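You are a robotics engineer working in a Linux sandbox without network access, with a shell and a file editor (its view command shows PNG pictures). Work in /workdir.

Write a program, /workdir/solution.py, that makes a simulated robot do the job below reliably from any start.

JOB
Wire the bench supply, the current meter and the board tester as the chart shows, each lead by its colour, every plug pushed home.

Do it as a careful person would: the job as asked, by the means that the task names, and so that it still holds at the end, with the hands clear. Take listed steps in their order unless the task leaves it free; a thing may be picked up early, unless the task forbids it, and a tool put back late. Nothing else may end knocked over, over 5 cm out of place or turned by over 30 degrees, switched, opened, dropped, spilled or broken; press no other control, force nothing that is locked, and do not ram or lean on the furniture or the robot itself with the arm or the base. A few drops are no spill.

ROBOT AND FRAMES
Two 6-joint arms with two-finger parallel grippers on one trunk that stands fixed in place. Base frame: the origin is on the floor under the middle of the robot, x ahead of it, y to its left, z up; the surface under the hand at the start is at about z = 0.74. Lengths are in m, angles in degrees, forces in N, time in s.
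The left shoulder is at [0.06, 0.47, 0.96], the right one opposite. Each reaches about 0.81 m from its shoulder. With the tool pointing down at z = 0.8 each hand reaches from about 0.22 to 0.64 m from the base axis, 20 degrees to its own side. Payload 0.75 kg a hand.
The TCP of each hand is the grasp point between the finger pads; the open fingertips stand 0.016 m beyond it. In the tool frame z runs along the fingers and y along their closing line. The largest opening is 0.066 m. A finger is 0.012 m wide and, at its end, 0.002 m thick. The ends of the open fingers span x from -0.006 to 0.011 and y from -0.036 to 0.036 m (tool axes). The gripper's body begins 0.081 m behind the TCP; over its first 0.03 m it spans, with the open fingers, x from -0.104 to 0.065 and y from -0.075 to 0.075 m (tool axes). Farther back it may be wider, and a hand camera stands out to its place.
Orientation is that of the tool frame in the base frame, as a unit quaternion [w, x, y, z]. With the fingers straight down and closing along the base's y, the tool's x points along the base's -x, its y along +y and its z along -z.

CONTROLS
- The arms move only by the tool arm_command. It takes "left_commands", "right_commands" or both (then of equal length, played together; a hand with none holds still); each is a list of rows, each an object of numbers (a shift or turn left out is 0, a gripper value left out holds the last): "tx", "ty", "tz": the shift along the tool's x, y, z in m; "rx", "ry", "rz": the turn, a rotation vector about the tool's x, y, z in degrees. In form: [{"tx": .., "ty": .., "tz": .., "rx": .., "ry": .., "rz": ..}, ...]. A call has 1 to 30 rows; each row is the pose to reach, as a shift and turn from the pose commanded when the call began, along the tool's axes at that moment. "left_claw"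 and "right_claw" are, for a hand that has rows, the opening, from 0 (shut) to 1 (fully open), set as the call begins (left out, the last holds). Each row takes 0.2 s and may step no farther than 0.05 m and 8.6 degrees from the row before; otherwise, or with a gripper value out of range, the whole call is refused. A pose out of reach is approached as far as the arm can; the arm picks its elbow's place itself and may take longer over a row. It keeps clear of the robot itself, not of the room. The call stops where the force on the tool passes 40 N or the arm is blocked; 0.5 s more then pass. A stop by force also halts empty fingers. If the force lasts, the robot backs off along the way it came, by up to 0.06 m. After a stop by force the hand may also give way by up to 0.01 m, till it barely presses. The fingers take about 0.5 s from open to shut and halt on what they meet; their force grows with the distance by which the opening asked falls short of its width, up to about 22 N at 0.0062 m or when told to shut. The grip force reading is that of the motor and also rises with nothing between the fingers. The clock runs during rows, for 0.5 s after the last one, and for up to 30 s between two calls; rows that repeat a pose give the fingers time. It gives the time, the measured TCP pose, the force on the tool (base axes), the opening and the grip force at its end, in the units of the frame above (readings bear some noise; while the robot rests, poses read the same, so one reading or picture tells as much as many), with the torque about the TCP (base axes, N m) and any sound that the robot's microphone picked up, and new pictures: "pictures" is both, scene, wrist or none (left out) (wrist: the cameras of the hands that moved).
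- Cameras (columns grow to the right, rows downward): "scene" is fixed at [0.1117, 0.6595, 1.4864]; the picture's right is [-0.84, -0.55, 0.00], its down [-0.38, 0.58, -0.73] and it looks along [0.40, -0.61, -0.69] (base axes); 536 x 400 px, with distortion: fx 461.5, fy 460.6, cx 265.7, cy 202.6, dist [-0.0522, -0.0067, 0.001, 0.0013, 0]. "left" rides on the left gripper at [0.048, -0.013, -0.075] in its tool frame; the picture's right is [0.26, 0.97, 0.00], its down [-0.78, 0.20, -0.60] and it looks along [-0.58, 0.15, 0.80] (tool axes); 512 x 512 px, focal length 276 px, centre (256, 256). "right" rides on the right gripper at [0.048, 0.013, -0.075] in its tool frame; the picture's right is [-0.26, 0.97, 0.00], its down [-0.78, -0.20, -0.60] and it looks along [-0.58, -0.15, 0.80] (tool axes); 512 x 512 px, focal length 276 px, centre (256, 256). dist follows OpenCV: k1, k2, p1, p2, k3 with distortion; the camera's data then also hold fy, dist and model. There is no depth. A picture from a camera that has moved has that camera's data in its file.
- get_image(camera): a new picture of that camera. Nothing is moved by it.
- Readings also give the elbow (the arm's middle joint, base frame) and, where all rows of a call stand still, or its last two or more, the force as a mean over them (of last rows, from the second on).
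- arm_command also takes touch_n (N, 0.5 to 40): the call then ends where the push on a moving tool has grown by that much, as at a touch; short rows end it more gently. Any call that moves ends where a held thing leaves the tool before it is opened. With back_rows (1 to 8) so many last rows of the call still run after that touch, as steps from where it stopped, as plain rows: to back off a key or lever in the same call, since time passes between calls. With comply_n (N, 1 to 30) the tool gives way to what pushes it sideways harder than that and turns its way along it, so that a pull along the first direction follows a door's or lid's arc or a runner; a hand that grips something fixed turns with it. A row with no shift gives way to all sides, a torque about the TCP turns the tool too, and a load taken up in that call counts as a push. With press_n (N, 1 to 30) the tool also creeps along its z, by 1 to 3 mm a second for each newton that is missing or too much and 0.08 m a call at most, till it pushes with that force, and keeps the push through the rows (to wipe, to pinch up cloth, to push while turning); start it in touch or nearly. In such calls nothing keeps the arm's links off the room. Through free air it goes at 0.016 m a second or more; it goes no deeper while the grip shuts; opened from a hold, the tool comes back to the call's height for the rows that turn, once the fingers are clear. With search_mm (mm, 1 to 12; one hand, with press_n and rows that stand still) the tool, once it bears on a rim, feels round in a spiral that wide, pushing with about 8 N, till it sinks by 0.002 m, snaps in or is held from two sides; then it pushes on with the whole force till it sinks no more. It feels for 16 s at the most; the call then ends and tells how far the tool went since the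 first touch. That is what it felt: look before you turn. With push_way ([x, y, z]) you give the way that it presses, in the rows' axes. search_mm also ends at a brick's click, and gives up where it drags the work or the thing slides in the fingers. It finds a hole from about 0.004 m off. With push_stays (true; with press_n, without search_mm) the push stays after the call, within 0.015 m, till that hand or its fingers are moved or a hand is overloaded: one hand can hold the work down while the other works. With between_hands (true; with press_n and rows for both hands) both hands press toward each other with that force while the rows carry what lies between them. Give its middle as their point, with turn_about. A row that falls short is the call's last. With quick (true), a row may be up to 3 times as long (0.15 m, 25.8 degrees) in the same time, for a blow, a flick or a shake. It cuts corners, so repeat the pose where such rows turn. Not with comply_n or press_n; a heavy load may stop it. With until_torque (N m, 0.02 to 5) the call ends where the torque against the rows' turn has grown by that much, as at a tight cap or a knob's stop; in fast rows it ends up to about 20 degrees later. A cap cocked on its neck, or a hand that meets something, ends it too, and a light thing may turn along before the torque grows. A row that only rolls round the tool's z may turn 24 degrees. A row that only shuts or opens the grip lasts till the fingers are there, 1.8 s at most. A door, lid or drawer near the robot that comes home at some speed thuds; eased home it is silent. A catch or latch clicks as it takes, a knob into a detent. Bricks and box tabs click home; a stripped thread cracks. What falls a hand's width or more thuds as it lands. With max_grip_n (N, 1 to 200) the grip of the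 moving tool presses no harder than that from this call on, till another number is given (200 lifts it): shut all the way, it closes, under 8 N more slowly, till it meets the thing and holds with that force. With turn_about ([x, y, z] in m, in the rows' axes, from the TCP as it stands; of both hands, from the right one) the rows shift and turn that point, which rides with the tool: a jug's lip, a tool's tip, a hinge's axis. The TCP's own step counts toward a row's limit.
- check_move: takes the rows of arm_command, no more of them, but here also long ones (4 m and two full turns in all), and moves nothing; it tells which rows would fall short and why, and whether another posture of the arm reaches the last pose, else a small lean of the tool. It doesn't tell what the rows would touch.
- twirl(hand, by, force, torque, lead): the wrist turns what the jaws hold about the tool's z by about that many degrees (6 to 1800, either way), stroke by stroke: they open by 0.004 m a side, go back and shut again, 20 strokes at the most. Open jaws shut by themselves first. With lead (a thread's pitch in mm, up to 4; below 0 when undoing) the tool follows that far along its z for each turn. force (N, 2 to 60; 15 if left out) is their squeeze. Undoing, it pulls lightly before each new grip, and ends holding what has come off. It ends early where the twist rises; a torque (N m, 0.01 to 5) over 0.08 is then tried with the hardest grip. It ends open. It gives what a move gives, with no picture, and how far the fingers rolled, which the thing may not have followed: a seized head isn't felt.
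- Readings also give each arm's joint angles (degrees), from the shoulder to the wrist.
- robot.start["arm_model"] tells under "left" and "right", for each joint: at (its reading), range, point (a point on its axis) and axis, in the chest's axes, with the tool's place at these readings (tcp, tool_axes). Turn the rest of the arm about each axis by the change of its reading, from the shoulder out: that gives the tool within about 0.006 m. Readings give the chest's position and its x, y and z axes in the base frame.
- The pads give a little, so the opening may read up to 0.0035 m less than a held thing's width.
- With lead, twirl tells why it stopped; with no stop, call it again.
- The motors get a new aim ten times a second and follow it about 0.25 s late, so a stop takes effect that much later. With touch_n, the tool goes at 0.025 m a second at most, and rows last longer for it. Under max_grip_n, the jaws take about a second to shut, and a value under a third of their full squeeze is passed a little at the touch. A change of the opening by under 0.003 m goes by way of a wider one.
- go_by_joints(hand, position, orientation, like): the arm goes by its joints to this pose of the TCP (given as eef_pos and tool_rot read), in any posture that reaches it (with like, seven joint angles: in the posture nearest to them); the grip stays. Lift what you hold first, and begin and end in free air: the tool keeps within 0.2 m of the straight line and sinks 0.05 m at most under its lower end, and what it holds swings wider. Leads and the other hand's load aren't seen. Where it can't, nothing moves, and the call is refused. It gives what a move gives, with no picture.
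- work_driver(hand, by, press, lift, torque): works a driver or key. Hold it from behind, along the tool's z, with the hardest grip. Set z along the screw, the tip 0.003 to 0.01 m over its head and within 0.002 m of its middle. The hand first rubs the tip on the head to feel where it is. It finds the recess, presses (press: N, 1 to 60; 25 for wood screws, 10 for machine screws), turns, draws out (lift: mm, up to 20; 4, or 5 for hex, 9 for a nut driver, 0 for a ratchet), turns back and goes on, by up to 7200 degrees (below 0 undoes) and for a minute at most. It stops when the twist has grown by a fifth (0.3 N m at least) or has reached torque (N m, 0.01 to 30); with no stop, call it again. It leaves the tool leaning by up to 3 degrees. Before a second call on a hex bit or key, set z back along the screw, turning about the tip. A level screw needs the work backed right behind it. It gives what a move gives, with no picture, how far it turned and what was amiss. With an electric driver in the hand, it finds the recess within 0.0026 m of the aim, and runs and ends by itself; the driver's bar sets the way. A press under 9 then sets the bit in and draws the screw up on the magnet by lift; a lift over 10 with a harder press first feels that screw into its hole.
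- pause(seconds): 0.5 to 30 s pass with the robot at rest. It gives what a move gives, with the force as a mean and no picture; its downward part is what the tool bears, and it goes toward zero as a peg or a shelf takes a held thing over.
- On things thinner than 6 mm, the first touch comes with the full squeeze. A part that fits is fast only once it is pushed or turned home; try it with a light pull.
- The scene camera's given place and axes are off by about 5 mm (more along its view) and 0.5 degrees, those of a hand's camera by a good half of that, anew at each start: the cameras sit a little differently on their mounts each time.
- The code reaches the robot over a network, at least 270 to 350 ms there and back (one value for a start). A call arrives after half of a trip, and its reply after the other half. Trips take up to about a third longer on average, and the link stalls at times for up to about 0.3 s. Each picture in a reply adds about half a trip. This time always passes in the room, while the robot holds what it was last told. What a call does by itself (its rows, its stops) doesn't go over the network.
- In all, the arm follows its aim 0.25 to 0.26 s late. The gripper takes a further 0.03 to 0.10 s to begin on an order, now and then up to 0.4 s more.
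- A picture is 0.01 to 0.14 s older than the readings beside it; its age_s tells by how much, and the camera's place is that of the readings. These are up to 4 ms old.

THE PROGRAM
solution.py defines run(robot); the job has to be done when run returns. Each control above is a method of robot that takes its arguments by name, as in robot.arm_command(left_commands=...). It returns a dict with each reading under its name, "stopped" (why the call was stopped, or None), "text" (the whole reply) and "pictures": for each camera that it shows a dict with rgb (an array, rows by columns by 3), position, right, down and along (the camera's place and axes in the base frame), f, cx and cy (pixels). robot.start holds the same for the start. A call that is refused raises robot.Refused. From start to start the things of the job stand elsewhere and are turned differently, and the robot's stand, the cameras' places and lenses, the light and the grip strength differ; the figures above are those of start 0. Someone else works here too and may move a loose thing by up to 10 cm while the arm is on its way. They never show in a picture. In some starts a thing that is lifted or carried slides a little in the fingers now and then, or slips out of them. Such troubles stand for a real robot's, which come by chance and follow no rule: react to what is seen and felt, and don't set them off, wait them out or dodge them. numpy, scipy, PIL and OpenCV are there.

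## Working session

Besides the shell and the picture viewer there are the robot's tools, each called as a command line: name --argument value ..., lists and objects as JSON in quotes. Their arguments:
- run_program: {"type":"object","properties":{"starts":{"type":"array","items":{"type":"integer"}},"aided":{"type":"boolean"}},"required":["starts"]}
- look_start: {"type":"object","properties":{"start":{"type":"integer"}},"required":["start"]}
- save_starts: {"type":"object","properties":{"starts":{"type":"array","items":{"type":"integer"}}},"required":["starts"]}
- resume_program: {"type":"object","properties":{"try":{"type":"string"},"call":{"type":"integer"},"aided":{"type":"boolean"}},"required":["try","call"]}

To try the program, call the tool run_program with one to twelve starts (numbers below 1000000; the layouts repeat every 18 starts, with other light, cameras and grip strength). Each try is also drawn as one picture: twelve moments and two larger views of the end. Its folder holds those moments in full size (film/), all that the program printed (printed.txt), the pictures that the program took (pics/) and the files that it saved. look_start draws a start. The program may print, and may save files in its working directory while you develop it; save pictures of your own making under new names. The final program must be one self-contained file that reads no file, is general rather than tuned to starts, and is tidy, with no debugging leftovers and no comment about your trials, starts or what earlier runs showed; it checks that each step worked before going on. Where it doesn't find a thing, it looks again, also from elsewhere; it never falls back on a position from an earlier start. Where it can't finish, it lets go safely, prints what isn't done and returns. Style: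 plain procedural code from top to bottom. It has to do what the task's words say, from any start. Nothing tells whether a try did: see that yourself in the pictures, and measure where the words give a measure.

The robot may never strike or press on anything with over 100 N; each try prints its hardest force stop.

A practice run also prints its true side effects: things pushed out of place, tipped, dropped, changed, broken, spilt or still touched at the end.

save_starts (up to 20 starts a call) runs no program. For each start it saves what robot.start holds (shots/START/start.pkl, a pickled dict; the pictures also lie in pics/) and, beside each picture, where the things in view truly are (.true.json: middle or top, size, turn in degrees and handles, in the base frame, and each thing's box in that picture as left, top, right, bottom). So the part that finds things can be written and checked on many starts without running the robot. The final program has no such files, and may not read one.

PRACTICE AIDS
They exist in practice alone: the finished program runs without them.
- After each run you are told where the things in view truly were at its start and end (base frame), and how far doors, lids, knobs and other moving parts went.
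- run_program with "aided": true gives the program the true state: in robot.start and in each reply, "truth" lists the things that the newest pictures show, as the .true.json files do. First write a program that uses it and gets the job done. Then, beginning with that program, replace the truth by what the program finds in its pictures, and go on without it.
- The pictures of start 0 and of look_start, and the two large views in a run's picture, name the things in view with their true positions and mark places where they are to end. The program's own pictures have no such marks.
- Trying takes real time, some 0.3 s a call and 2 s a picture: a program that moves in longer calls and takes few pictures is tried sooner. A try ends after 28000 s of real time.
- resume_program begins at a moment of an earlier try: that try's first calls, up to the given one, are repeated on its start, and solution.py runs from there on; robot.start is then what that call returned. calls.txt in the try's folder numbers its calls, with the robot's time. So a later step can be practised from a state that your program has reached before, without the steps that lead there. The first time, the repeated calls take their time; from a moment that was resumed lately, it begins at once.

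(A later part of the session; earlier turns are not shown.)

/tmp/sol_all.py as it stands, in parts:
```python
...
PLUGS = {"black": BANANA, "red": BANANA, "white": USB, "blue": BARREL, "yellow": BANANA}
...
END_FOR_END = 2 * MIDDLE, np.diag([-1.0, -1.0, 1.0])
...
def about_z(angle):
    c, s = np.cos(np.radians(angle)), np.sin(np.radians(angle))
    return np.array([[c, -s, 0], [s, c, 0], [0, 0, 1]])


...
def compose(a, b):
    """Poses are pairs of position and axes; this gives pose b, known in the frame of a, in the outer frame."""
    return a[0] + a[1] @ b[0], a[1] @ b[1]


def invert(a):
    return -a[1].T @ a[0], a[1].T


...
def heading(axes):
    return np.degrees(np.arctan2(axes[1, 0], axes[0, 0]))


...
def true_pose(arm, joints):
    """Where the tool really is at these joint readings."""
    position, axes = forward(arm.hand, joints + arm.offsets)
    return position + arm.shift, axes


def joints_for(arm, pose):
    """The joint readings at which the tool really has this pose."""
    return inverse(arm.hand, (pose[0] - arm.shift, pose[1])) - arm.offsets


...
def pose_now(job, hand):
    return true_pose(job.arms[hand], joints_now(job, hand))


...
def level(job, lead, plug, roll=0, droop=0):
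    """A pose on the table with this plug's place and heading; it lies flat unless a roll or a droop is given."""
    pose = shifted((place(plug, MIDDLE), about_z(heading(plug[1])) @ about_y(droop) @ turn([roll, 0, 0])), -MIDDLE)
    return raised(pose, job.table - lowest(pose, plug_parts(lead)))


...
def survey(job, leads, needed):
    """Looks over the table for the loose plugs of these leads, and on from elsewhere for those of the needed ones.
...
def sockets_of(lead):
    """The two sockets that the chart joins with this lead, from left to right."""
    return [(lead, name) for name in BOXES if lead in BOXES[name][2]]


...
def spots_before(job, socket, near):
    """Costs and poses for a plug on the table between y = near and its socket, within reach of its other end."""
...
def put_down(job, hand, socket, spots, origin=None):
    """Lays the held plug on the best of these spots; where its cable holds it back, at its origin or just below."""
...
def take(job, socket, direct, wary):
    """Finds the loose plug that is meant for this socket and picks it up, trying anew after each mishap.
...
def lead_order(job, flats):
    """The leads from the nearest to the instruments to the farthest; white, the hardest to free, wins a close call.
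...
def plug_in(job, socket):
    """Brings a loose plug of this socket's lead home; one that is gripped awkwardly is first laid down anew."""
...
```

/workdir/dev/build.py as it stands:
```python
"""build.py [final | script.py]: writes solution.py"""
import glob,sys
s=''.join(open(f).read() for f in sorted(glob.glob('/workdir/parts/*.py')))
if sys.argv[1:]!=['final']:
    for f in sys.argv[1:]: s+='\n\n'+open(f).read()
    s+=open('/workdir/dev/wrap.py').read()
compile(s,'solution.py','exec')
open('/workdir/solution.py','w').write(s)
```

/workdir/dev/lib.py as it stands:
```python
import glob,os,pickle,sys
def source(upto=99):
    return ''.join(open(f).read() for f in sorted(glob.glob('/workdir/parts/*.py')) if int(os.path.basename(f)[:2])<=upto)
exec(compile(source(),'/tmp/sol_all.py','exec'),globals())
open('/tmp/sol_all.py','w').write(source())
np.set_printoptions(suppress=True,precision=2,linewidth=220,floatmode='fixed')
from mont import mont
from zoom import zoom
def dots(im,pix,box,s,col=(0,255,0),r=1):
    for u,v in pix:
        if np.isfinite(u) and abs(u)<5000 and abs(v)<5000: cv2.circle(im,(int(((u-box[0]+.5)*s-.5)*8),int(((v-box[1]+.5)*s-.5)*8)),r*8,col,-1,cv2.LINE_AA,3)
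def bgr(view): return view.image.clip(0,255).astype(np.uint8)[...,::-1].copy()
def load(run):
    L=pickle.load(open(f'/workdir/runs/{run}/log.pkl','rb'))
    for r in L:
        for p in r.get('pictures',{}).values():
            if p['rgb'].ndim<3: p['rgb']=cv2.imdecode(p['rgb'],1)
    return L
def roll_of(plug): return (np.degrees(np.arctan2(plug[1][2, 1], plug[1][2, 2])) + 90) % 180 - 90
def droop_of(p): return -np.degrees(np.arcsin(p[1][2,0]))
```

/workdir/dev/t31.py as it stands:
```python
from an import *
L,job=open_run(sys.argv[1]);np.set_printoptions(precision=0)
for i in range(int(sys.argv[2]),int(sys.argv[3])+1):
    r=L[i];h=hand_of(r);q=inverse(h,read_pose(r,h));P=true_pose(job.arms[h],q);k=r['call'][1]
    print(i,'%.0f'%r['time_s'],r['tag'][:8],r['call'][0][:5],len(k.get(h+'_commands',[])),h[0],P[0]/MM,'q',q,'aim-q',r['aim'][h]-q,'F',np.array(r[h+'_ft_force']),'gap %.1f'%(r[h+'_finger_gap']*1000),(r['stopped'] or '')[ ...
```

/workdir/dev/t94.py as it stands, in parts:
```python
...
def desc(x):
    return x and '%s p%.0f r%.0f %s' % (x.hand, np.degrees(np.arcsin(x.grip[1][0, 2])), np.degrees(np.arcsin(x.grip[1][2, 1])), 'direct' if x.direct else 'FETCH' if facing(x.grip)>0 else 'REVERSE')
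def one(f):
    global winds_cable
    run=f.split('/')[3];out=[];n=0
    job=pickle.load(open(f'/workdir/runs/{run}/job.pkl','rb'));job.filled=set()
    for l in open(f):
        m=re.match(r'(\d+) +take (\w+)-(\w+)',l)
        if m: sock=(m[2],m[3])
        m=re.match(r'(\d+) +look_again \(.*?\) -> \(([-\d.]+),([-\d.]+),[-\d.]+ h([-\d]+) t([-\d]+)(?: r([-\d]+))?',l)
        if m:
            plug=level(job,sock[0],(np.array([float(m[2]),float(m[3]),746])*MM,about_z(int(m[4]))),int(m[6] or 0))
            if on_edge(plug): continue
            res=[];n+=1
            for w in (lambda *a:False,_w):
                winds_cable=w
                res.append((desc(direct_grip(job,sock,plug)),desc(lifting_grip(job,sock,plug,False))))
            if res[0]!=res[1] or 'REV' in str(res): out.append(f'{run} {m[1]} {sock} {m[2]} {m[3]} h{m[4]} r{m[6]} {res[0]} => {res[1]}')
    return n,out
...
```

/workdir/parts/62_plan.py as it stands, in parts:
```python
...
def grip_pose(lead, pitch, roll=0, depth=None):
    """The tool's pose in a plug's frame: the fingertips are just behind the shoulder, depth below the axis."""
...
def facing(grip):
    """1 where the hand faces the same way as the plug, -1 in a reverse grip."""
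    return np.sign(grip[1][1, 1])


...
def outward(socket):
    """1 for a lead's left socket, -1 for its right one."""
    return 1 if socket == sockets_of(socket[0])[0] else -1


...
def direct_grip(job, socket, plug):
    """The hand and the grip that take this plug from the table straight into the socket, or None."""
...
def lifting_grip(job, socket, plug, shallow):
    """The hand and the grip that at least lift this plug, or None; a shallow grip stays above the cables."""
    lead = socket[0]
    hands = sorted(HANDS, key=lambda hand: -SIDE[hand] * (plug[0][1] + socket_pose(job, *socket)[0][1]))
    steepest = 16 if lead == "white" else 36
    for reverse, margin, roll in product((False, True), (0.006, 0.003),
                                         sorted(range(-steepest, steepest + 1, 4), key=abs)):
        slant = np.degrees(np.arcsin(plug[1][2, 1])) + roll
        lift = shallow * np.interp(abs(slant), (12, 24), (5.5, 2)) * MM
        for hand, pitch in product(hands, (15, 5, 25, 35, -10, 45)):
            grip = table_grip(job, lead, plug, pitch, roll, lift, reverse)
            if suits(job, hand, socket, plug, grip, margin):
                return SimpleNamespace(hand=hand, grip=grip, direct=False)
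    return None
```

```bash
cd /workdir/dev; sed -i 's/^    global winds_cable/    import lib/; s/                winds_cable=w/                lib.winds_cable=w/; s/Pool(8)/Pool(2)/' t94.py; time OMP_NUM_THREADS=1 python3 t94.py
```

```text
1440
022_start81 159 ('black', 'supply') 329.7 123.2 h135 rNone ('left p30 r-12 direct', 'left p-10 r-4 FETCH') => ('right p30 r-18 direct', 'left p-10 r12 FETCH')
022_start81 282 ('black', 'tester') 324.1 -124.5 h-163 rNone ('right p30 r0 direct', 'right p15 r0 FETCH') => (None, 'left p5 r24 FETCH')
023_start117 181 ('black', 'supply') 316.5 136.8 h138 rNone ('left p30 r-12 direct', 'left p-10 r0 FETCH') => (None, 'left p-10 r16 FETCH')
023_start117 242 ('black', 'tester') 311.0 -178.7 h148 rNone ('right p30 r0 direct', 'right p15 r0 FETCH') => (None, 'right p15 r-32 FETCH')
023_start125 249 ('white', 'supply') 352.7 107.4 h167 rNone ('left p30 r0 direct', 'left p15 r0 FETCH') => (None, 'left p-15 r0 REVERSE')
023_start125 250 ('white', 'supply') 350.6 105.6 h166 r25 ('left p30 r-12 direct', 'left p-10 r4 FETCH') => (None, 'left p-10 r4 FETCH')
023_start125 252 ('white', 'supply') 348.3 105.3 h166 r23 ('left p30 r-6 direct', 'left p15 r-8 FETCH') => (None, 'left p-10 r8 FETCH')
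023_start125 296 ('white', 'tester') 360.7 -148.8 h-108 r26 ('right p25 r12 direct', 'right p-10 r0 FETCH') => (None, 'left p25 r0 FETCH')
023_start125 300 ('white', 'tester') 360.4 -148.5 h-108 r24 ('right p25 r12 direct', 'right p-10 r0 FETCH') => ('right p40 r-12 direct', 'left p25 r0 FETCH')
023_start125 306 ('white', 'tester') 360.2 -149.0 h-108 r24 ('right p25 r12 direct', 'right p-10 r0 FETCH') => ('right p40 r-12 direct', 'left p25 r0 FETCH')
023_start125 312 ('white', 'tester') 360.3 -148.9 h-108 r24 ('right p25 r12 direct', 'right p-10 r0 FETCH') => ('right p40 r-12 direct', 'left p25 r0 FETCH')
023_start125 318 ('white', 'tester') 360.2 -148.7 h-108 r24 ('right p25 r12 direct', 'right p-10 r0 FETCH') => ('right p40 r-12 direct', 'left p25 r0 FETCH')
023_start125 568 ('white', 'tester') 360.3 -148.9 h-108 r25 ('right p25 r12 direct', 'right p-10 r0 FETCH') => (None, 'left p25 r0 FETCH')
023_start125 572 ('white', 'tester') 360.3 -148.7 h-108 r26 ('right p25 r12 direct', 'right p-10 r0 FETCH') => (None, 'left p25 r0 FETCH')
023_start125 578 ('white', 'tester') 360.2 -149.1 h-108 r25 ('right p25 r12 direct', 'right p-10 r0 FETCH') => (None, 'left p25 r0 FETCH')
023_start125 584 ('white', 'tester') 360.4 -148.9 h-108 r25 ('right p25 r12 direct', 'right p-10 r0 FETCH') => (None, 'left p25 r0 FETCH')
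023_start161 282 ('white', 'tester') 321.8 -186.0 h-113 r32 ('right p30 r0 direct', 'right p15 r0 FETCH') => (None, 'left p25 r0 FETCH')
023_start161 283 ('white', 'tester') 321.7 -187.8 h-113 r33 ('right p30 r0 direct', 'right p15 r0 FETCH') => (None, 'left p25 r0 FETCH')
023_start161 286 ('white', 'tester') 322.2 -187.6 h-113 r31 ('right p30 r0 direct', 'right p15 r0 FETCH') => (None, 'left p25 r0 FETCH')
023_start81 162 ('black', 'supply') 324.8 119.4 h138 rNone ('left p30 r-12 direct', 'left p-10 r0 FETCH') => ('right p30 r-18 direct', 'right p15 r-16 FETCH')
023_start81 194 ('black', 'tester') 259.8 -180.3 h-136 rNone ('right p30 r6 direct', 'right p15 r4 FETCH') => (None, 'right p5 r-16 FETCH')
023_start81 197 ('black', 'tester') 260.1 -180.2 h-136 rNone ('right p30 r6 direct', 'right p15 r4 FETCH') => (None, 'right p5 r-16 FETCH')
023_start81 215 ('black', 'tester') 251.6 -181.4 h-162 rNone ('right p30 r0 direct', 'right p15 r0 FETCH') => (None, 'right p15 r-28 FETCH')
023_start81 216 ('black', 'tester') 253.0 -180.6 h-160 rNone ('right p30 r0 direct', 'right p15 r0 FETCH') => (None, 'right p15 r-28 FETCH')
023_start81 230 ('black', 'tester') 252.5 -179.4 h-163 rNone ('right p30 r0 direct', 'right p15 r0 FETCH') => (None, 'right p15 r-28 FETCH')
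023_start81 247 ('black', 'tester') 273.8 -170.7 h110 rNone ('right p30 r0 direct', 'right p15 r0 FETCH') => (None, 'right p15 r0 FETCH')
023_start81 248 ('black', 'tester') 274.7 -170.5 h110 rNone ('right p30 r0 direct', 'right p15 r0 FETCH') => (None, 'right p15 r0 FETCH')
024_start171 175 ('black', 'supply') 308.9 130.2 h145 rNone ('left p25 r0 direct', 'left p15 r0 FETCH') => (None, 'right p15 r-20 FETCH')
024_start189 140 ('black', 'supply') 328.3 122.9 h136 rNone ('left p30 r-12 direct', 'left p-10 r-4 FETCH') => ('right p30 r-18 direct', 'left p-10 r16 FETCH')
024_start189 200 ('black', 'tester') 261.9 -178.2 h-130 rNone ('right p30 r12 direct', 'right p15 r8 FETCH') => ('right p30 r-18 direct', 'right p15 r-16 FETCH')
024_start189 203 ('black', 'tester') 262.1 -177.7 h-130 rNone ('right p30 r12 direct', 'right p15 r8 FETCH') => ('right p30 r-18 direct', 'right p15 r-16 FETCH')
024_start189 204 ('black', 'tester') 261.9 -177.5 h-131 rNone ('right p20 r6 direct', 'right p5 r4 FETCH') => ('right p25 r-18 direct', 'right p15 r-16 FETCH')
024_start189 242 ('black', 'tester') 264.2 -174.8 h-137 rNone ('right p30 r6 direct', 'right p15 r4 FETCH') => (None, 'right p15 r-20 FETCH')
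024_start189 263 ('black', 'tester') 249.0 -182.0 h158 rNone ('right p30 r0 direct', 'right p15 r0 FETCH') => (None, 'right p35 r-32 FETCH')
024_start189 264 ('black', 'tester') 247.5 -182.4 h164 rNone ('right p30 r0 direct', 'right p15 r0 FETCH') => (None, 'right p35 r-32 FETCH')
024_start189 282 ('black', 'tester') 256.6 -183.3 h137 rNone ('right p30 r0 direct', 'right p15 r0 FETCH') => (None, 'right p-15 r0 REVERSE')
024_start189 302 ('black', 'tester') 263.7 -181.3 h126 rNone ('right p30 r0 direct', 'right p15 r0 FETCH') => (None, 'right p35 r-28 FETCH')
024_start189 1760 ('black', 'tester') 338.2 -211.6 h-167 rNone ('right p30 r0 direct', 'right p15 r0 FETCH') => (None, 'right p-10 r-24 FETCH')
024_start189 1763 ('black', 'tester') 337.3 -211.7 h-167 rNone ('right p30 r0 direct', 'right p15 r0 FETCH') => (None, 'right p-10 r-24 FETCH')
024_start189 1981 ('black', 'tester') 352.6 -195.8 h152 rNone ('right p30 r0 direct', 'right p15 r0 FETCH') => (None, 'right p5 r-32 FETCH')
024_start189 1982 ('black', 'tester') 353.6 -196.6 h152 rNone ('right p30 r0 direct', 'right p15 r0 FETCH') => (None, 'right p5 r-32 FETCH')
025_start181 440 ('yellow', 'tester') 287.3 -254.2 h-149 rNone ('right p30 r6 direct', 'right p5 r0 FETCH') => (None, 'right p5 r-16 FETCH')
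real	0m44.697s
user	1m26.737s
sys	0m0.104s
```

```bash
cd /workdir; python3 - <<'EOF'
def sub(f,a,b,n=1):
    s=open(f).read(); assert s.count(a)==n,(f,a,s.count(a)); open(f,'w').write(s.replace(a,b))
G='parts/62_plan.py'
sub(G,'''    for reverse, margin, roll in product((False, True), (0.006, 0.003),
                                         sorted(range(-steepest, steepest + 1, 4), key=abs)):
''','''    dislike = 6 if plug[1][0, 0] < -0.3 else 40
    ways = sorted(product(range(-steepest, steepest + 1, 4), (False, True)), key=lambda w: abs(w[0]) + dislike * w[1])
    for margin, (roll, reverse) in product((0.006, 0.003), ways):
''')
sub('dev/t94.py',"def one(f):","""def sweep(job,sock,plug,x):
    if not x: return ''
    arm=job.arms[x.hand];a=joints_for(arm,compose(plug,x.grip))
    lay=level(job,sock[0],(np.array([.33,plug[0][1],0]),about_z(60*outward(sock))))
    g=grip_pose(sock[0],15);g=g if facing(x.grip)>0 else compose(END_FOR_END,g)
    b=joints_for(arm,compose(lay,g))
    H=np.degrees(np.unwrap([np.radians(heading(compose(true_pose(arm,a+(b-a)*s),invert(x.grip))[1])) for s in np.linspace(0,1,40)]))
    return '%.0f'%(H[-1]-H[0])
def one(f):""")
sub('dev/t94.py',"res.append((desc(direct_grip(job,sock,plug)),desc(lifting_grip(job,sock,plug,False))))","res.append(' / '.join(f'{desc(x)} {sweep(job,sock,plug,x)}' for x in (direct_grip(job,sock,plug),lifting_grip(job,sock,plug,False))))")
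sub('dev/t94.py',"{res[0]} => {res[1]}","=> {res[1]}")
sub('dev/t94.py',"{sock} {m[2]}","{sock[0][:3]}-{sock[1][:3]} {m[2]}")
EOF
awk 'length>120' parts/*.py; cd dev; time OMP_NUM_THREADS=1 python3 t94.py | sed 's/_start/_/; s/rNone//' | awk '{k=$1 $3 $6; if(k!=p) print; p=k}'
```

```text
1440
022_81 159 bla-sup 329.7 123.2 h135  => right p30 r-18 direct -75 / left p-15 r0 REVERSE -75
022_81 282 bla-tes 324.1 -124.5 h-163  => None  / right p-15 r0 REVERSE 103
022_89 308 whi-tes 296.1 -182.8 h-133  => right p30 r-12 direct 73 / right p-15 r0 REVERSE 73
022_89 311 whi-tes 295.9 -181.0 h-135  => right p25 r-12 direct 75 / right p-15 r0 REVERSE 75
022_89 313 whi-tes 298.0 -180.1 h-134  => right p30 r-12 direct 74 / right p-15 r0 REVERSE 74
023_117 181 bla-sup 316.5 136.8 h138  => None  / left p-15 r0 REVERSE -78
023_117 242 bla-tes 311.0 -178.7 h148  => None  / right p-15 r0 REVERSE 152
023_125 249 whi-sup 352.7 107.4 h167  => None  / left p-15 r0 REVERSE -107
023_125 250 whi-sup 350.6 105.6 h166 r25 => None  / left p-10 r4 FETCH -106
023_125 296 whi-tes 360.7 -148.8 h-108 r26 => None  / left p25 r0 FETCH 48
023_143 330 whi-tes 318.2 -224.0 h-139  => right p30 r-12 direct 79 / right p-15 r0 REVERSE 79
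023_143 331 whi-tes 319.4 -223.5 h-138  => right p30 r-12 direct 78 / right p-15 r0 REVERSE 78
023_161 282 whi-tes 321.8 -186.0 h-113 r32 => None  / left p25 r0 FETCH 53
023_81 162 bla-sup 324.8 119.4 h138  => right p30 r-18 direct -78 / left p-15 r0 REVERSE -78
023_81 194 bla-tes 259.8 -180.3 h-136  => None  / right p-15 r0 REVERSE 76
023_81 215 bla-tes 251.6 -181.4 h-162  => None  / right p-5 r0 REVERSE 102
023_81 216 bla-tes 253.0 -180.6 h-160  => None  / right p-5 r0 REVERSE 100
023_81 230 bla-tes 252.5 -179.4 h-163  => None  / right p-5 r0 REVERSE 103
023_81 247 bla-tes 273.8 -170.7 h110  => None  / right p15 r0 FETCH -170
024_171 175 bla-sup 308.9 130.2 h145  => None  / left p-15 r0 REVERSE -85
024_189 140 bla-sup 328.3 122.9 h136  => right p30 r-18 direct -76 / left p-15 r0 REVERSE -76
024_189 200 bla-tes 261.9 -178.2 h-130  => right p30 r-18 direct 70 / right p-15 r0 REVERSE 70
024_189 204 bla-tes 261.9 -177.5 h-131  => right p25 r-18 direct 71 / right p-15 r0 REVERSE 71
024_189 242 bla-tes 264.2 -174.8 h-137  => None  / right p-15 r0 REVERSE 77
024_189 263 bla-tes 249.0 -182.0 h158  => None  / right p-5 r0 REVERSE 142
024_189 264 bla-tes 247.5 -182.4 h164  => None  / right p-5 r0 REVERSE 136
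024_189 282 bla-tes 256.6 -183.3 h137  => None  / right p-15 r0 REVERSE 163
024_189 302 bla-tes 263.7 -181.3 h126  => None  / right p-15 r0 REVERSE 174
024_189 1760 bla-tes 338.2 -211.6 h-167  => None  / right p-15 r0 REVERSE 107
024_189 1981 bla-tes 352.6 -195.8 h152  => None  / right p-15 r0 REVERSE 148
025_181 440 yel-tes 287.3 -254.2 h-149  => None  / right p-15 r0 REVERSE 89
real	0m48.011s
user	1m33.469s
sys	0m0.085s
```

```bash
cd /workdir; cat > dev/test_rev.py <<'EOF'
_suits, _FORCE = suits, [False]
def suits(job, hand, socket, plug, grip, margin):
    return (not _FORCE[0] or facing(grip) < 0) and _suits(job, hand, socket, plug, grip, margin)
def wire(job):
    leads = lead_order(job, survey(job, list(PLUGS), list(PLUGS)))
    for lead in leads[:2] + [l for l in leads[2:] if l == 'white']:
        for socket in sockets_of(lead):
            _FORCE[0] = True
            plan = take(job, socket, False, True)
            _FORCE[0] = False
            if plan:
                put_down(job, plan.hand, socket, spots_before(job, socket, pose_now(job, plan.hand)[0][1]), plan.origin)
            plug_in(job, socket)
EOF
python3 dev/build.py dev/test_rev.py
```

```text
(no output)
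```

run_program --starts '[181,2,12]'

```text
start 181: the program ran to its end; ended at 813 s after 319 calls; force stops 0; side effects: none; picture: runs/026_start181/film.png
truly, at the start (base frame, m): yellow patch lead middle [0.274, -0.129, 0.743]; yellow patch plug middle [0.286, 0.102, 0.747], turned 0.0 degrees; yellow patch plug middle [0.243, -0.359, 0.746], turned -7.0 degrees; blue patch lead middle [0.297, 0.079, 0.743]; blue patch plug middle [0.302, 0.247, 0.746], turned -1.0 degrees; blue patch plug middle [0.288, -0.089, 0.747], turned 2.0 degrees; white patch lead middle [0.339, -0.162, 0.743]; white patch plug middle [0.388, -0.004, 0.745], turned -30.0 degrees; white patch plug middle [0.336, -0.329, 0.744], turned 5.0 degrees; red patch lead middle [0.368, -0.081, 0.743]; red patch plug middle [0.36, 0.091, 0.746], turned 4.0 degrees; red patch plug middle [0.373, -0.253, 0.746], turned 2.0 degrees; black patch lead middle [0.419, -0.195, 0.743]; black patch plug middle [0.433, -0.024, 0.746], turned -5.0 degrees; black patch plug middle [0.405, -0.367, 0.746], turned -5.0 degrees; scrap tray middle [0.385, 0.35, 0.749], turned -90.0 degrees
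truly, at the end (base frame, m): yellow patch lead middle [0.276, -0.129, 0.743]; yellow patch plug middle [0.286, 0.103, 0.746], turned 3.0 degrees; yellow patch plug middle [0.243, -0.359, 0.746], turned -7.0 degrees; blue patch lead middle [0.299, 0.08, 0.743]; blue patch plug middle [0.303, 0.248, 0.746], turned 0.0 degrees; blue patch plug middle [0.3, -0.088, 0.747], turned 8.0 degrees; white patch lead middle [0.398, -0.221, 0.77]; white patch plug middle [0.475, -0.126, 0.784], turned -90.0 degrees; white patch plug middle [0.475, -0.32, 0.784], turned 90.0 degrees; red patch lead middle [0.398, 0.059, 0.767]; black patch lead middle [0.399, -0.175, 0.768]; black patch plug middle [0.479, -0.275, 0.784], turned 90.0 degrees; black spacer middle [0.253, -0.453, 0.757], turned -90.0 degrees; black spacer middle [0.299, -0.453, 0.757], turned -90.0 degrees; reel spindle middle [0.275, -0.495, 0.776], turned -90.0 degrees; red toe clamp middle [0.345, -0.456, 0.757], turned -90.0 degrees
Not plugged home: black at the supply, black at the tester, red at the meter, red at the supply, white at the supply, white at the tester, blue at the meter, blue at the supply, yellow at the meter, yellow at the tester
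snapped 6 calls 320 cpu 62

start 2: the program ran to its end; ended at 887 s after 351 calls; force stops 0; side effects: none; picture: runs/026_start2/film.png
truly, at the start (base frame, m): yellow patch lead middle [0.288, 0.161, 0.742]; yellow patch plug middle [0.303, 0.395, 0.746], turned -3.0 degrees; yellow patch plug middle [0.274, -0.072, 0.746], turned -3.0 degrees; blue patch lead middle [0.324, 0.045, 0.743]; blue patch plug middle [0.314, 0.214, 0.746], turned 3.0 degrees; blue patch plug middle [0.334, -0.123, 0.746], turned 3.0 degrees; white patch lead middle [0.384, -0.099, 0.742]; white patch plug middle [0.36, 0.068, 0.744], turned 8.0 degrees; white patch plug middle [0.407, -0.266, 0.744], turned 8.0 degrees; red patch lead middle [0.408, 0.073, 0.743]; red patch plug middle [0.414, 0.246, 0.746], turned -2.0 degrees; red patch plug middle [0.402, -0.099, 0.746], turned -2.0 degrees; black patch lead middle [0.497, -0.022, 0.743]; black patch plug middle [0.512, 0.15, 0.746], turned -5.0 degrees; black patch plug middle [0.481, -0.193, 0.746], turned -5.0 degrees; scrap tray middle [0.435, 0.45, 0.749], turned -90.0 degrees
truly, at the end (base frame, m): yellow patch lead middle [0.288, 0.161, 0.742]; yellow patch plug middle [0.303, 0.395, 0.746], turned -3.0 degrees; yellow patch plug middle [0.274, -0.072, 0.746], turned -3.0 degrees; blue patch lead middle [0.324, 0.045, 0.743]; blue patch plug middle [0.314, 0.214, 0.746], turned 3.0 degrees; blue patch plug middle [0.334, -0.123, 0.746], turned 3.0 degrees; white patch lead middle [0.448, -0.121, 0.771]; white patch plug middle [0.525, -0.026, 0.784], turned -90.0 degrees; white patch plug middle [0.526, -0.22, 0.784], turned 90.0 degrees; red patch lead middle [0.448, 0.16, 0.769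]; red patch plug middle [0.529, 0.255, 0.784], turned -90.0 degrees; red patch plug middle [0.529, 0.064, 0.784], turned 90.0 degrees; black patch lead middle [0.448, -0.075, 0.77]; black patch plug middle [0.529, 0.02, 0.784], turned -90.0 degrees; black patch plug middle [0.529, -0.175, 0.784], turned 2.0 degrees; reel spindle middle [0.325, -0.395, 0.776], turned -90.0 degrees
Not plugged home: black at the supply, black at the tester, red at the meter, red at the supply, white at the supply, white at the tester, blue at the meter, blue at the supply, yellow at the meter, yellow at the tester
snapped 6 calls 352 cpu 71

start 12: the program ran to its end; ended at 1062 s after 374 calls; force stops 0; side effects: none; picture: runs/026_start12/film.png
truly, at the start (base frame, m): yellow patch lead middle [0.284, 0.012, 0.742]; yellow patch plug middle [0.306, 0.245, 0.746], turned -5.0 degrees; yellow patch plug middle [0.262, -0.221, 0.746], turned -5.0 degrees; blue patch lead middle [0.352, 0.141, 0.743]; blue patch plug middle [0.356, 0.31, 0.746], turned -2.0 degrees; blue patch plug middle [0.347, -0.028, 0.746], turned -2.0 degrees; white patch lead middle [0.436, -0.164, 0.743]; white patch plug middle [0.455, 0.003, 0.746], turned -6.0 degrees; white patch plug middle [0.417, -0.332, 0.744], turned -7.0 degrees; red patch lead middle [0.372, 0.032, 0.743]; red patch plug middle [0.386, 0.204, 0.746], turned -4.0 degrees; red patch plug middle [0.359, -0.139, 0.746], turned -4.0 degrees; black patch lead middle [0.45, -0.012, 0.743]; black patch plug middle [0.437, 0.159, 0.746], turned 0.0 degrees; black patch plug middle [0.471, -0.183, 0.746], turned 7.0 degrees; scrap tray middle [0.385, 0.4, 0.749], turned -90.0 degrees
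truly, at the end (base frame, m): yellow patch lead middle [0.284, 0.012, 0.742]; yellow patch plug middle [0.306, 0.245, 0.746], turned -5.0 degrees; yellow patch plug middle [0.261, -0.222, 0.746], turned -5.0 degrees; blue patch lead middle [0.352, 0.141, 0.743]; blue patch plug middle [0.356, 0.31, 0.746], turned -2.0 degrees; blue patch plug middle [0.347, -0.028, 0.746], turned -2.0 degrees; white patch lead middle [0.399, -0.171, 0.77]; white patch plug middle [0.476, -0.076, 0.784], turned -90.0 degrees; white patch plug middle [0.476, -0.27, 0.784], turned 90.0 degrees; red patch lead middle [0.372, 0.029, 0.743]; red patch plug middle [0.385, 0.201, 0.746], turned 1.0 degrees; red patch plug middle [0.358, -0.142, 0.746], turned -1.0 degrees; black patch lead middle [0.41, -0.112, 0.775]; black patch plug middle [0.479, -0.225, 0.784], turned 90.0 degrees; reel spindle middle [0.275, -0.445, 0.776], turned -90.0 degrees; black spacer middle [0.299, -0.403, 0.757], turned -90.0 degrees
Not plugged home: black at the supply, black at the tester, red at the meter, red at the supply, white at the supply, white at the tester, blue at the meter, blue at the supply, yellow at the meter, yellow at the tester
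snapped 4 calls 375 cpu 84
```

```bash
cd /workdir; python3 dev/build.py; for s in 181 2 12; do grep -E "take|lifting_grip|look_again|pick_up|close_on|put_down|!|nudge|tow" runs/026_start$s/events.txt | grep -v snap | sed -E 's/,74[0-9]\.[0-9]| t-?0\b//g' | awk '/REVERSE/ && /take/{p=7} p>0{print; p--}' | cut -c1-110 | grep -v lifting_grip; echo; done
```

```text
30 take black-supply -> right p10 r0 REVERSE  
30   look_again (438.1,-12.4 h87) -> (438.4,-12.0 h85 t1) 99/0.22 118/0.81 118/0.81 117/0.79 
32   pick_up  -> True 130/0.96 
38     close_on  -> True  gap 10.8 off [ 2.1 -0.7  0.8]
40 put_down  -> None  [(400.3,-59.2 h85)]
44   take black-supply -> right p30 r0 direct  
76 take black-tester -> right p-15 r0 REVERSE  
76   look_again (409.9,-377.8 h-94) -> None 125/0.00 127/0.00 130/0.00 
80   look_again (393.4,-352.7 h-69) -> (394.0,-352.1 h-69) 117/0.62 111/0.48 125/1.00 125/1.00 
82   pick_up  -> True 127/1.00 
86     close_on  -> True  gap 10.8 off [-0.4 -0.4 -0. ]
120 take red-meter -> left p-15 r0 REVERSE  
120   look_again (363.8,102.3 h94) -> (363.7,101.4 h94) 92/0.43 79/0.42 81/0.42 123/1.00 
122   pick_up  -> True 125/1.00 
126     close_on  -> True  gap 11.0 off [-2.7 -0.1  0.6]
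128 put_down  -> None  [(384.4,143.2 h0)]
132   take red-meter -> left p30 r0 direct  
165 take red-supply -> right p-15 r0 REVERSE  
165   look_again (380.1,-264.1 h-86) -> None 64/0.94 125/0.00 126/0.00 130/0.00 
170   look_again (358.7,-141.0 h-91) -> (358.0,-139.7 h-92) 102/0.38 95/0.41 94/0.37 125/0.99 
171   look_again (358.0,-139.7 h-92) -> (358.1,-139.9 h-92) 99/0.39 98/0.39 95/0.35 125/0.99 
217 take white-supply -> left p-15 r0 REVERSE  
217   look_again (399.6,8.4 h60) -> None 133/0.14 116/0.15 153/0.17 125/0.20 
228   look_again (418.2,87.8 h42) -> (415.9,85.6 h41) 158/0.72 150/0.72 154/0.67 148/0.65 
231   pick_up  -> True 194/0.79 
237     close_on  -> True  gap 15.0 off [-0.6 -0.   1.5]
274 take white-tester -> right p-15 r0 REVERSE  
274   look_again (317.8,-215.8 h-62) -> None 156/0.20 154/0.18 145/0.15 126/0.17 
278   look_again (283.7,-274.3 h-70) -> (283.4,-272.6 h-71) 158/0.60 156/0.62 157/0.68 156/0.64 
280   pick_up  -> True 199/0.79 
287     close_on  -> True  gap 14.8 off [0.5 0.9 0.4]

33 take black-supply -> left p-15 r16 REVERSE  
33   look_again (510.8,171.4 h84) -> (508.4,168.8 h86) 110/0.42 109/0.43 108/0.44 123/1.00 
34   pick_up  -> True 127/0.97 
41     close_on  -> True  gap 11.1 off [-1.4 -1.9  1.1]
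43 put_down  -> None  [(428.1,149.6 h85)]
47   take black-supply -> left p15 r0 FETCH  
96 take black-tester -> right p10 r0 REVERSE  
96   look_again (482.0,-194.8 h-94) -> (499.7,-215.2 h-39) 138/0.27 125/0.06 126/0.06 130/0.05 
98   look_again (499.7,-215.2 h-39) -> (499.3,-215.5 h-39) 114/0.40 114/0.40 113/0.36 122/1.00 
99   pick_up  -> True 129/1.00 
103     close_on  -> True  gap 10.9 off [ 0.5  1.4 -0.2]
143 take red-meter -> left p-15 r0 REVERSE  
143   look_again (408.6,264.2 h89) -> (407.5,262.4 h89) 110/0.38 112/0.40 108/0.39 125/0.98 
145   pick_up  -> True 125/0.99 
149     close_on  -> True  gap 11.1 off [-1.3  2.7  1.7]
151 put_down  -> None  [(438.9,262.3 h85)]
155   take red-meter -> left p30 r0 direct  
188 take red-supply -> left p10 r0 REVERSE  
188   look_again (401.7,-102.0 h-91) -> None 125/0.00 126/0.00 129/0.00 
191   look_again (386.6,-16.3 h-91) -> (385.6,-16.6 h-92) 90/0.48 89/0.45 88/0.47 127/0.97 
193   look_again (385.6,-16.6 h-92) -> (385.9,-16.3 h-92) 78/0.48 77/0.49 72/0.49 105/0.97 
237 take white-supply -> left p-15 r0 REVERSE  
237   look_again (356.5,89.6 h98) -> (354.9,87.4 h99) 143/0.49 134/0.48 158/0.58 149/0.57 
238   pick_up  -> True 193/0.76 
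245     close_on  -> True  gap 15.2 off [-1.3  3.1  2.5]
247 put_down  -> None  [(428.9,23.6 h0)]
251   take white-supply -> right p35 r0 direct  
280 take white-tester -> right p-15 r0 REVERSE  
280   look_again (413.0,-273.4 h-81) -> None 158/0.36 149/0.40 161/0.49 152/0.47 
304   look_again (412.5,-250.8 h-57) -> (410.7,-248.8 h-58) 164/0.69 152/0.67 163/0.74 157/0.75 
307   pick_up  -> True 191/0.80 
314     close_on  -> True  gap 14.9 off [-0.   0.8 -0.4]

31 take black-supply -> left p-15 r4 REVERSE  
31   look_again (434.4,167.6 h90) -> (435.3,166.6 h90) 113/0.44 112/0.43 106/0.41 124/1.00 
32   pick_up  -> True 126/0.99 
35     close_on  -> True  gap 11.0 off [-1.3  0.8  0.5]
37 put_down  -> None  [(391.4,-33.7 h85)]
41   take black-supply -> right p15 r0 FETCH  
171 take black-tester -> right p10 r-32 REVERSE  
171   look_again (467.7,-197.6 h-82) -> (477.4,-210.0 h-59 t-2) 135/0.29 116/0.25 119/0.32 123/0.20 
172   look_again (477.4,-210.0 h-59 t-2) -> (477.5,-209.0 h-60) 127/0.30 116/0.89 118/0.88 125/0.83 
173   look_again (477.5,-209.0 h-60) -> (478.0,-209.1 h-58 t-3) 114/0.38 125/0.31 113/0.91 114/0.93 
219 take white-supply -> left p-15 r16 REVERSE  
219   nudge (454.6,14.8 h84) -> None  
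219   tow (454.6,14.8 h84) -> (384.6,14.8 h84)  
225   look_again (384.6,14.8 h84) -> None 152/0.16 142/0.21 158/0.18 138/0.20 
331 take white-tester -> right p-15 r0 REVERSE  
331   look_again (410.5,-351.5 h-51) -> (401.2,-348.1 h-64 t1) 155/0.41 153/0.44 146/0.30 124/0.32 
333   pick_up  -> True 196/0.75 
340     close_on  -> True  gap 15.1 off [0.4 1.2 1.7]
342 put_down  -> None  [(344.6,-264.0 h-85)]
346   take white-tester -> right p30 r0 direct  
```

```bash
cd /workdir; python3 dev/ev.py 026_start12; python3 dev/ev.py 026_start12 37 171 | cut -c1-120 | grep -v "measure_held\|lifting_grip\|direct_grip"
```

```text
bla,whi,red,blu,yel | 31 takeblack-supp RLP | 37 put_down->  | 41 black-supp LLHFLPDL-SLHFLPDLLPI-p<pop>DLLPIp* | 171 takeblack-test RLRLHRLRLP | 184 put_down->  | 188 black-test LPIp* | 219 takewhite-supp F-N-TRL-SRL-SRLP | 280 put_down-> <arr> | 286 white-supp LHFLPDLPIp* | 331 takewhite-test RLP | 342 put_down->  | 346 white-test LPIp* | 
37 put_down  -> None  [(391.4,-33.7 h85)]
41 plug_in black-supply
41   take black-supply -> right p15 r0 FETCH
41     look_again (391.4,-33.7 h85) -> (395.1,-8.9 h43) 139/0.38 116/0.05 116/0.05 111/0.05
43     look_again (395.1,-8.9 h43) -> (396.0,-9.4 h43) 132/0.25 122/0.91 122/0.90 125/0.89
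44     cable_beside  -> True
44     look_again (396.0,-9.4 h43) -> (395.3,-9.4 h43) 80/0.41 81/0.40 101/0.26 116/0.97
45     pick_up  -> True 141/0.94
52       close_on  -> True  gap 11.0 off [-1.7  0.6 -1.7]
54   put_down  -> None  [(406.4,-93.7 h60)]
58   take black-supply -> right p15 r0 FETCH
58     look_again (406.4,-93.7 h60) -> None 114/0.34 120/0.34 119/0.34 112/0.40
59     survey [black] ->   [(467.7,-197.6 h-82) (402.5,-96.9 h52)]
84     look_again (402.5,-96.9 h52) -> (403.4,-95.6 h52) 112/0.44 118/0.75 117/0.75 116/0.63
86     cable_beside  -> True
86     look_again (403.4,-95.6 h52) -> (403.0,-96.0 h52) 103/0.32 116/0.79 116/0.78 115/0.68
87     pick_up  -> True 142/0.81
94       close_on  -> True  gap 11.0 off [-1.8  0.4 -2.5]
96   put_down  -> None  [(391.4,-56.6 h60)]
100   take black-supply -> right p25 r0 direct
100     look_again (391.4,-56.6 h60) -> (391.5,-58.2 h45) 131/0.32 121/0.38 116/0.39 113/0.41
101     look_again (391.5,-58.2 h45) -> (391.3,-58.6 h45) 90/0.32 105/0.28 93/0.24 120/0.98
102     pick_up  -> True 137/0.99
106       close_on  -> True  gap 11.0 off [0.6 1.8 0.7]
108   insert  -> False
111     push  -> 17.0
133     ! pop
134   put_down  -> None  [(406.4,-13.7 h85)]
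138   take black-supply -> right p30 r0 direct
138     look_again (406.4,-13.7 h85) -> (401.8,-24.1 h35 t-1) 140/0.22 120/0.06 118/0.06 109/0.11
139     look_again (401.8,-24.1 h35 t-1) -> (403.1,-24.2 h35) 134/0.35 132/0.44 131/0.50 121/0.99
140     pick_up  -> True 135/0.99
147       close_on  -> True  gap 11.2 off [ 1.  -0.3  0.1]
149   insert  -> True
152     push  -> 16.9
166       ! snap
171 take black-tester -> right p10 r-32 REVERSE
171   look_again (467.7,-197.6 h-82) -> (477.4,-210.0 h-59 t-2) 135/0.29 116/0.25 119/0.32 123/0.20
```

```bash
cd /workdir; python3 dev/ev.py 026_start12 108 134 | cut -c1-140; python3 dev/t31.py 026_start12 110 134 | cut -c1-200; python3 - <<'EOF'
import pickle
L=pickle.load(open('/workdir/runs/026_start12/log.pkl','rb'))
print([(i,L[i].get('heard')) for i in range(105,140) if L[i].get('heard')])
print([i for i in range(105,140) if L[i].get('pictures')])
EOF
```

```text
108   insert  -> False
110     measure_held  -> True 72/1.00 [-0.8 -0.2 -0.1] [-0.   0.7  1.3]
111     measure_held  -> True 74/0.97 [ 0.2 -0.1 -0.2] [-0.3 -0.4 -0.1]
111     push  -> 17.0
132     measure_held  -> True 78/0.84 [ 1.2 -0.1  1.7] [ -0.8 -16.    1.1]
133     ! pop
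134   put_down  -> None  [(406.4,-13.7 h85)]
110 397 insert arm_c 7 r [433. -33. 796.] q [ 58.  48.  70. -30.  50.  74.] aim-q [-0. -1. -1.  0.  0. -0.] F [ -7. -10.   2.] gap 11.0  
111 399 push arm_c 2 r [445. -34. 796.] q [ 56.  49.  67. -29.  51.  71.] aim-q [-0. -0. -1.  0.  0. -0.] F [ -6. -10.   2.] gap 11.0  
112 401 push arm_c 2 r [448. -32. 797.] q [ 56.  50.  66. -28.  52.  71.] aim-q [-0. -1. -0.  0. -0. -0.] F [ -7. -10.   2.] gap 11.0  
113 402 push arm_c 2 r [453. -34. 797.] q [ 56.  50.  65. -28.  52.  70.] aim-q [-0. -0. -1. -0. -0.  0.] F [ -7. -11.   2.] gap 11.0  
114 403 push arm_c 2 r [456. -32. 797.] q [ 56.  51.  64. -28.  52.  69.] aim-q [-0. -1. -1. -0. -0.  0.] F [ -6. -10.   3.] gap 11.0  
115 404 push arm_c 2 r [458. -33. 797.] q [ 55.  51.  64. -28.  52.  69.] aim-q [-0. -0. -1. -0.  0.  0.] F [ -8. -10.   2.] gap 11.0  
116 406 push arm_c 2 r [460. -34. 797.] q [ 55.  51.  64. -27.  52.  69.] aim-q [-0. -0. -1. -0.  0.  0.] F [ -7. -11.   2.] gap 11.0  
117 407 push arm_c 2 r [462. -33. 797.] q [ 55.  51.  63. -27.  52.  68.] aim-q [-0. -0. -1. -0. -0.  0.] F [-6. -9.  3.] gap 11.0  
118 408 push arm_c 2 r [463. -33. 797.] q [ 55.  52.  62. -27.  53.  68.] aim-q [-0. -0. -1. -0. -0.  0.] F [-6. -6.  2.] gap 11.0  
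119 410 push arm_c 2 r [464. -33. 797.] q [ 55.  52.  62. -27.  53.  68.] aim-q [-1. -1. -1. -0. -0. -0.] F [-10. -10.   1.] gap 11.0  
120 411 push arm_c 2 r [466. -33. 797.] q [ 55.  52.  62. -27.  53.  68.] aim-q [-2. -1. -1. -1. -0.  0.] F [-8. -4.  2.] gap 11.0  
121 412 push arm_c 2 r [468. -33. 797.] q [ 55.  52.  61. -27.  53.  68.] aim-q [-2. -1. -1. -0. -0. -0.] F [-11. -11.   2.] gap 11.0  
122 414 push arm_c 2 r [469. -33. 797.] q [ 55.  52.  61. -27.  53.  68.] aim-q [-2. -1. -1. -0. -0. -0.] F [-13. -12.   3.] gap 11.0  
123 415 push arm_c 2 r [470. -33. 797.] q [ 54.  53.  61. -27.  53.  67.] aim-q [-2. -1. -1. -1. -0.  0.] F [-15. -12.   3.] gap 11.0  
124 416 push arm_c 2 r [470. -33. 797.] q [ 54.  53.  60. -27.  54.  67.] aim-q [-3. -1. -1. -1. -1. -0.] F [-16. -11.   4.] gap 11.0  
125 418 push arm_c 2 r [472. -33. 797.] q [ 54.  53.  60. -27.  53.  67.] aim-q [-4. -1. -1. -1. -1. -0.] F [-10.  -0.   2.] gap 10.9  
126 419 push arm_c 2 r [473. -33. 797.] q [ 54.  53.  60. -27.  53.  67.] aim-q [-4. -0. -2. -1. -0. -0.] F [-13.  -6.   1.] gap 10.9  
127 420 push arm_c 2 r [475. -34. 797.] q [ 54.  53.  60. -27.  53.  67.] aim-q [-4. -1. -1. -1. -0. -0.] F [-21. -11.   2.] gap 10.9  
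128 421 push arm_c 2 r [475. -34. 797.] q [ 54.  53.  59. -27.  54.  66.] aim-q [-5. -1. -1. -1. -1.  0.] F [-24. -14.   4.] gap 10.9  
129 423 push arm_c 2 r [475. -34. 797.] q [ 54.  53.  59. -27.  54.  66.] aim-q [-6. -1. -2. -2. -1. -0.] F [-28. -13.   4.] gap 10.9  
130 424 push arm_c 2 r [475. -34. 797.] q [ 54.  53.  59. -27.  54.  66.] aim-q [-6. -1. -2. -2. -1. -0.] F [-27. -13.   5.] gap 10.9  
131 426 push arm_c 5 r [475. -33. 797.] q [ 54.  54.  59. -27.  54.  66.] aim-q [-0. -2.  0.  0. -0.  0.] F [-0. -1. -0.] gap 10.9  
132 427 measure_ arm_c 1 r [475. -33. 797.] q [ 54.  53.  59. -27.  54.  66.] aim-q [-0. -1. -0. -0. -0.  0.] F [-1. -2. -1.] gap 10.9  
133 430 insert arm_c 6 r [449. -33. 793.] q [ 56.  51.  65. -28.  52.  70.] aim-q [-0. -2. -0. -0. -0. -0.] F [ 8. 11. -4.] gap 11.0  pop
134 436 put_down arm_c 26 r [405. -23. 818.] q [ 51.  47.  63.   4.  60. -38.] aim-q [-0. -2. -1.  0.  0. -0.] F [ 4.  7. -4.] gap 10.9  
[(133, 'pop')]
[109, 110, 132, 138, 139]
```

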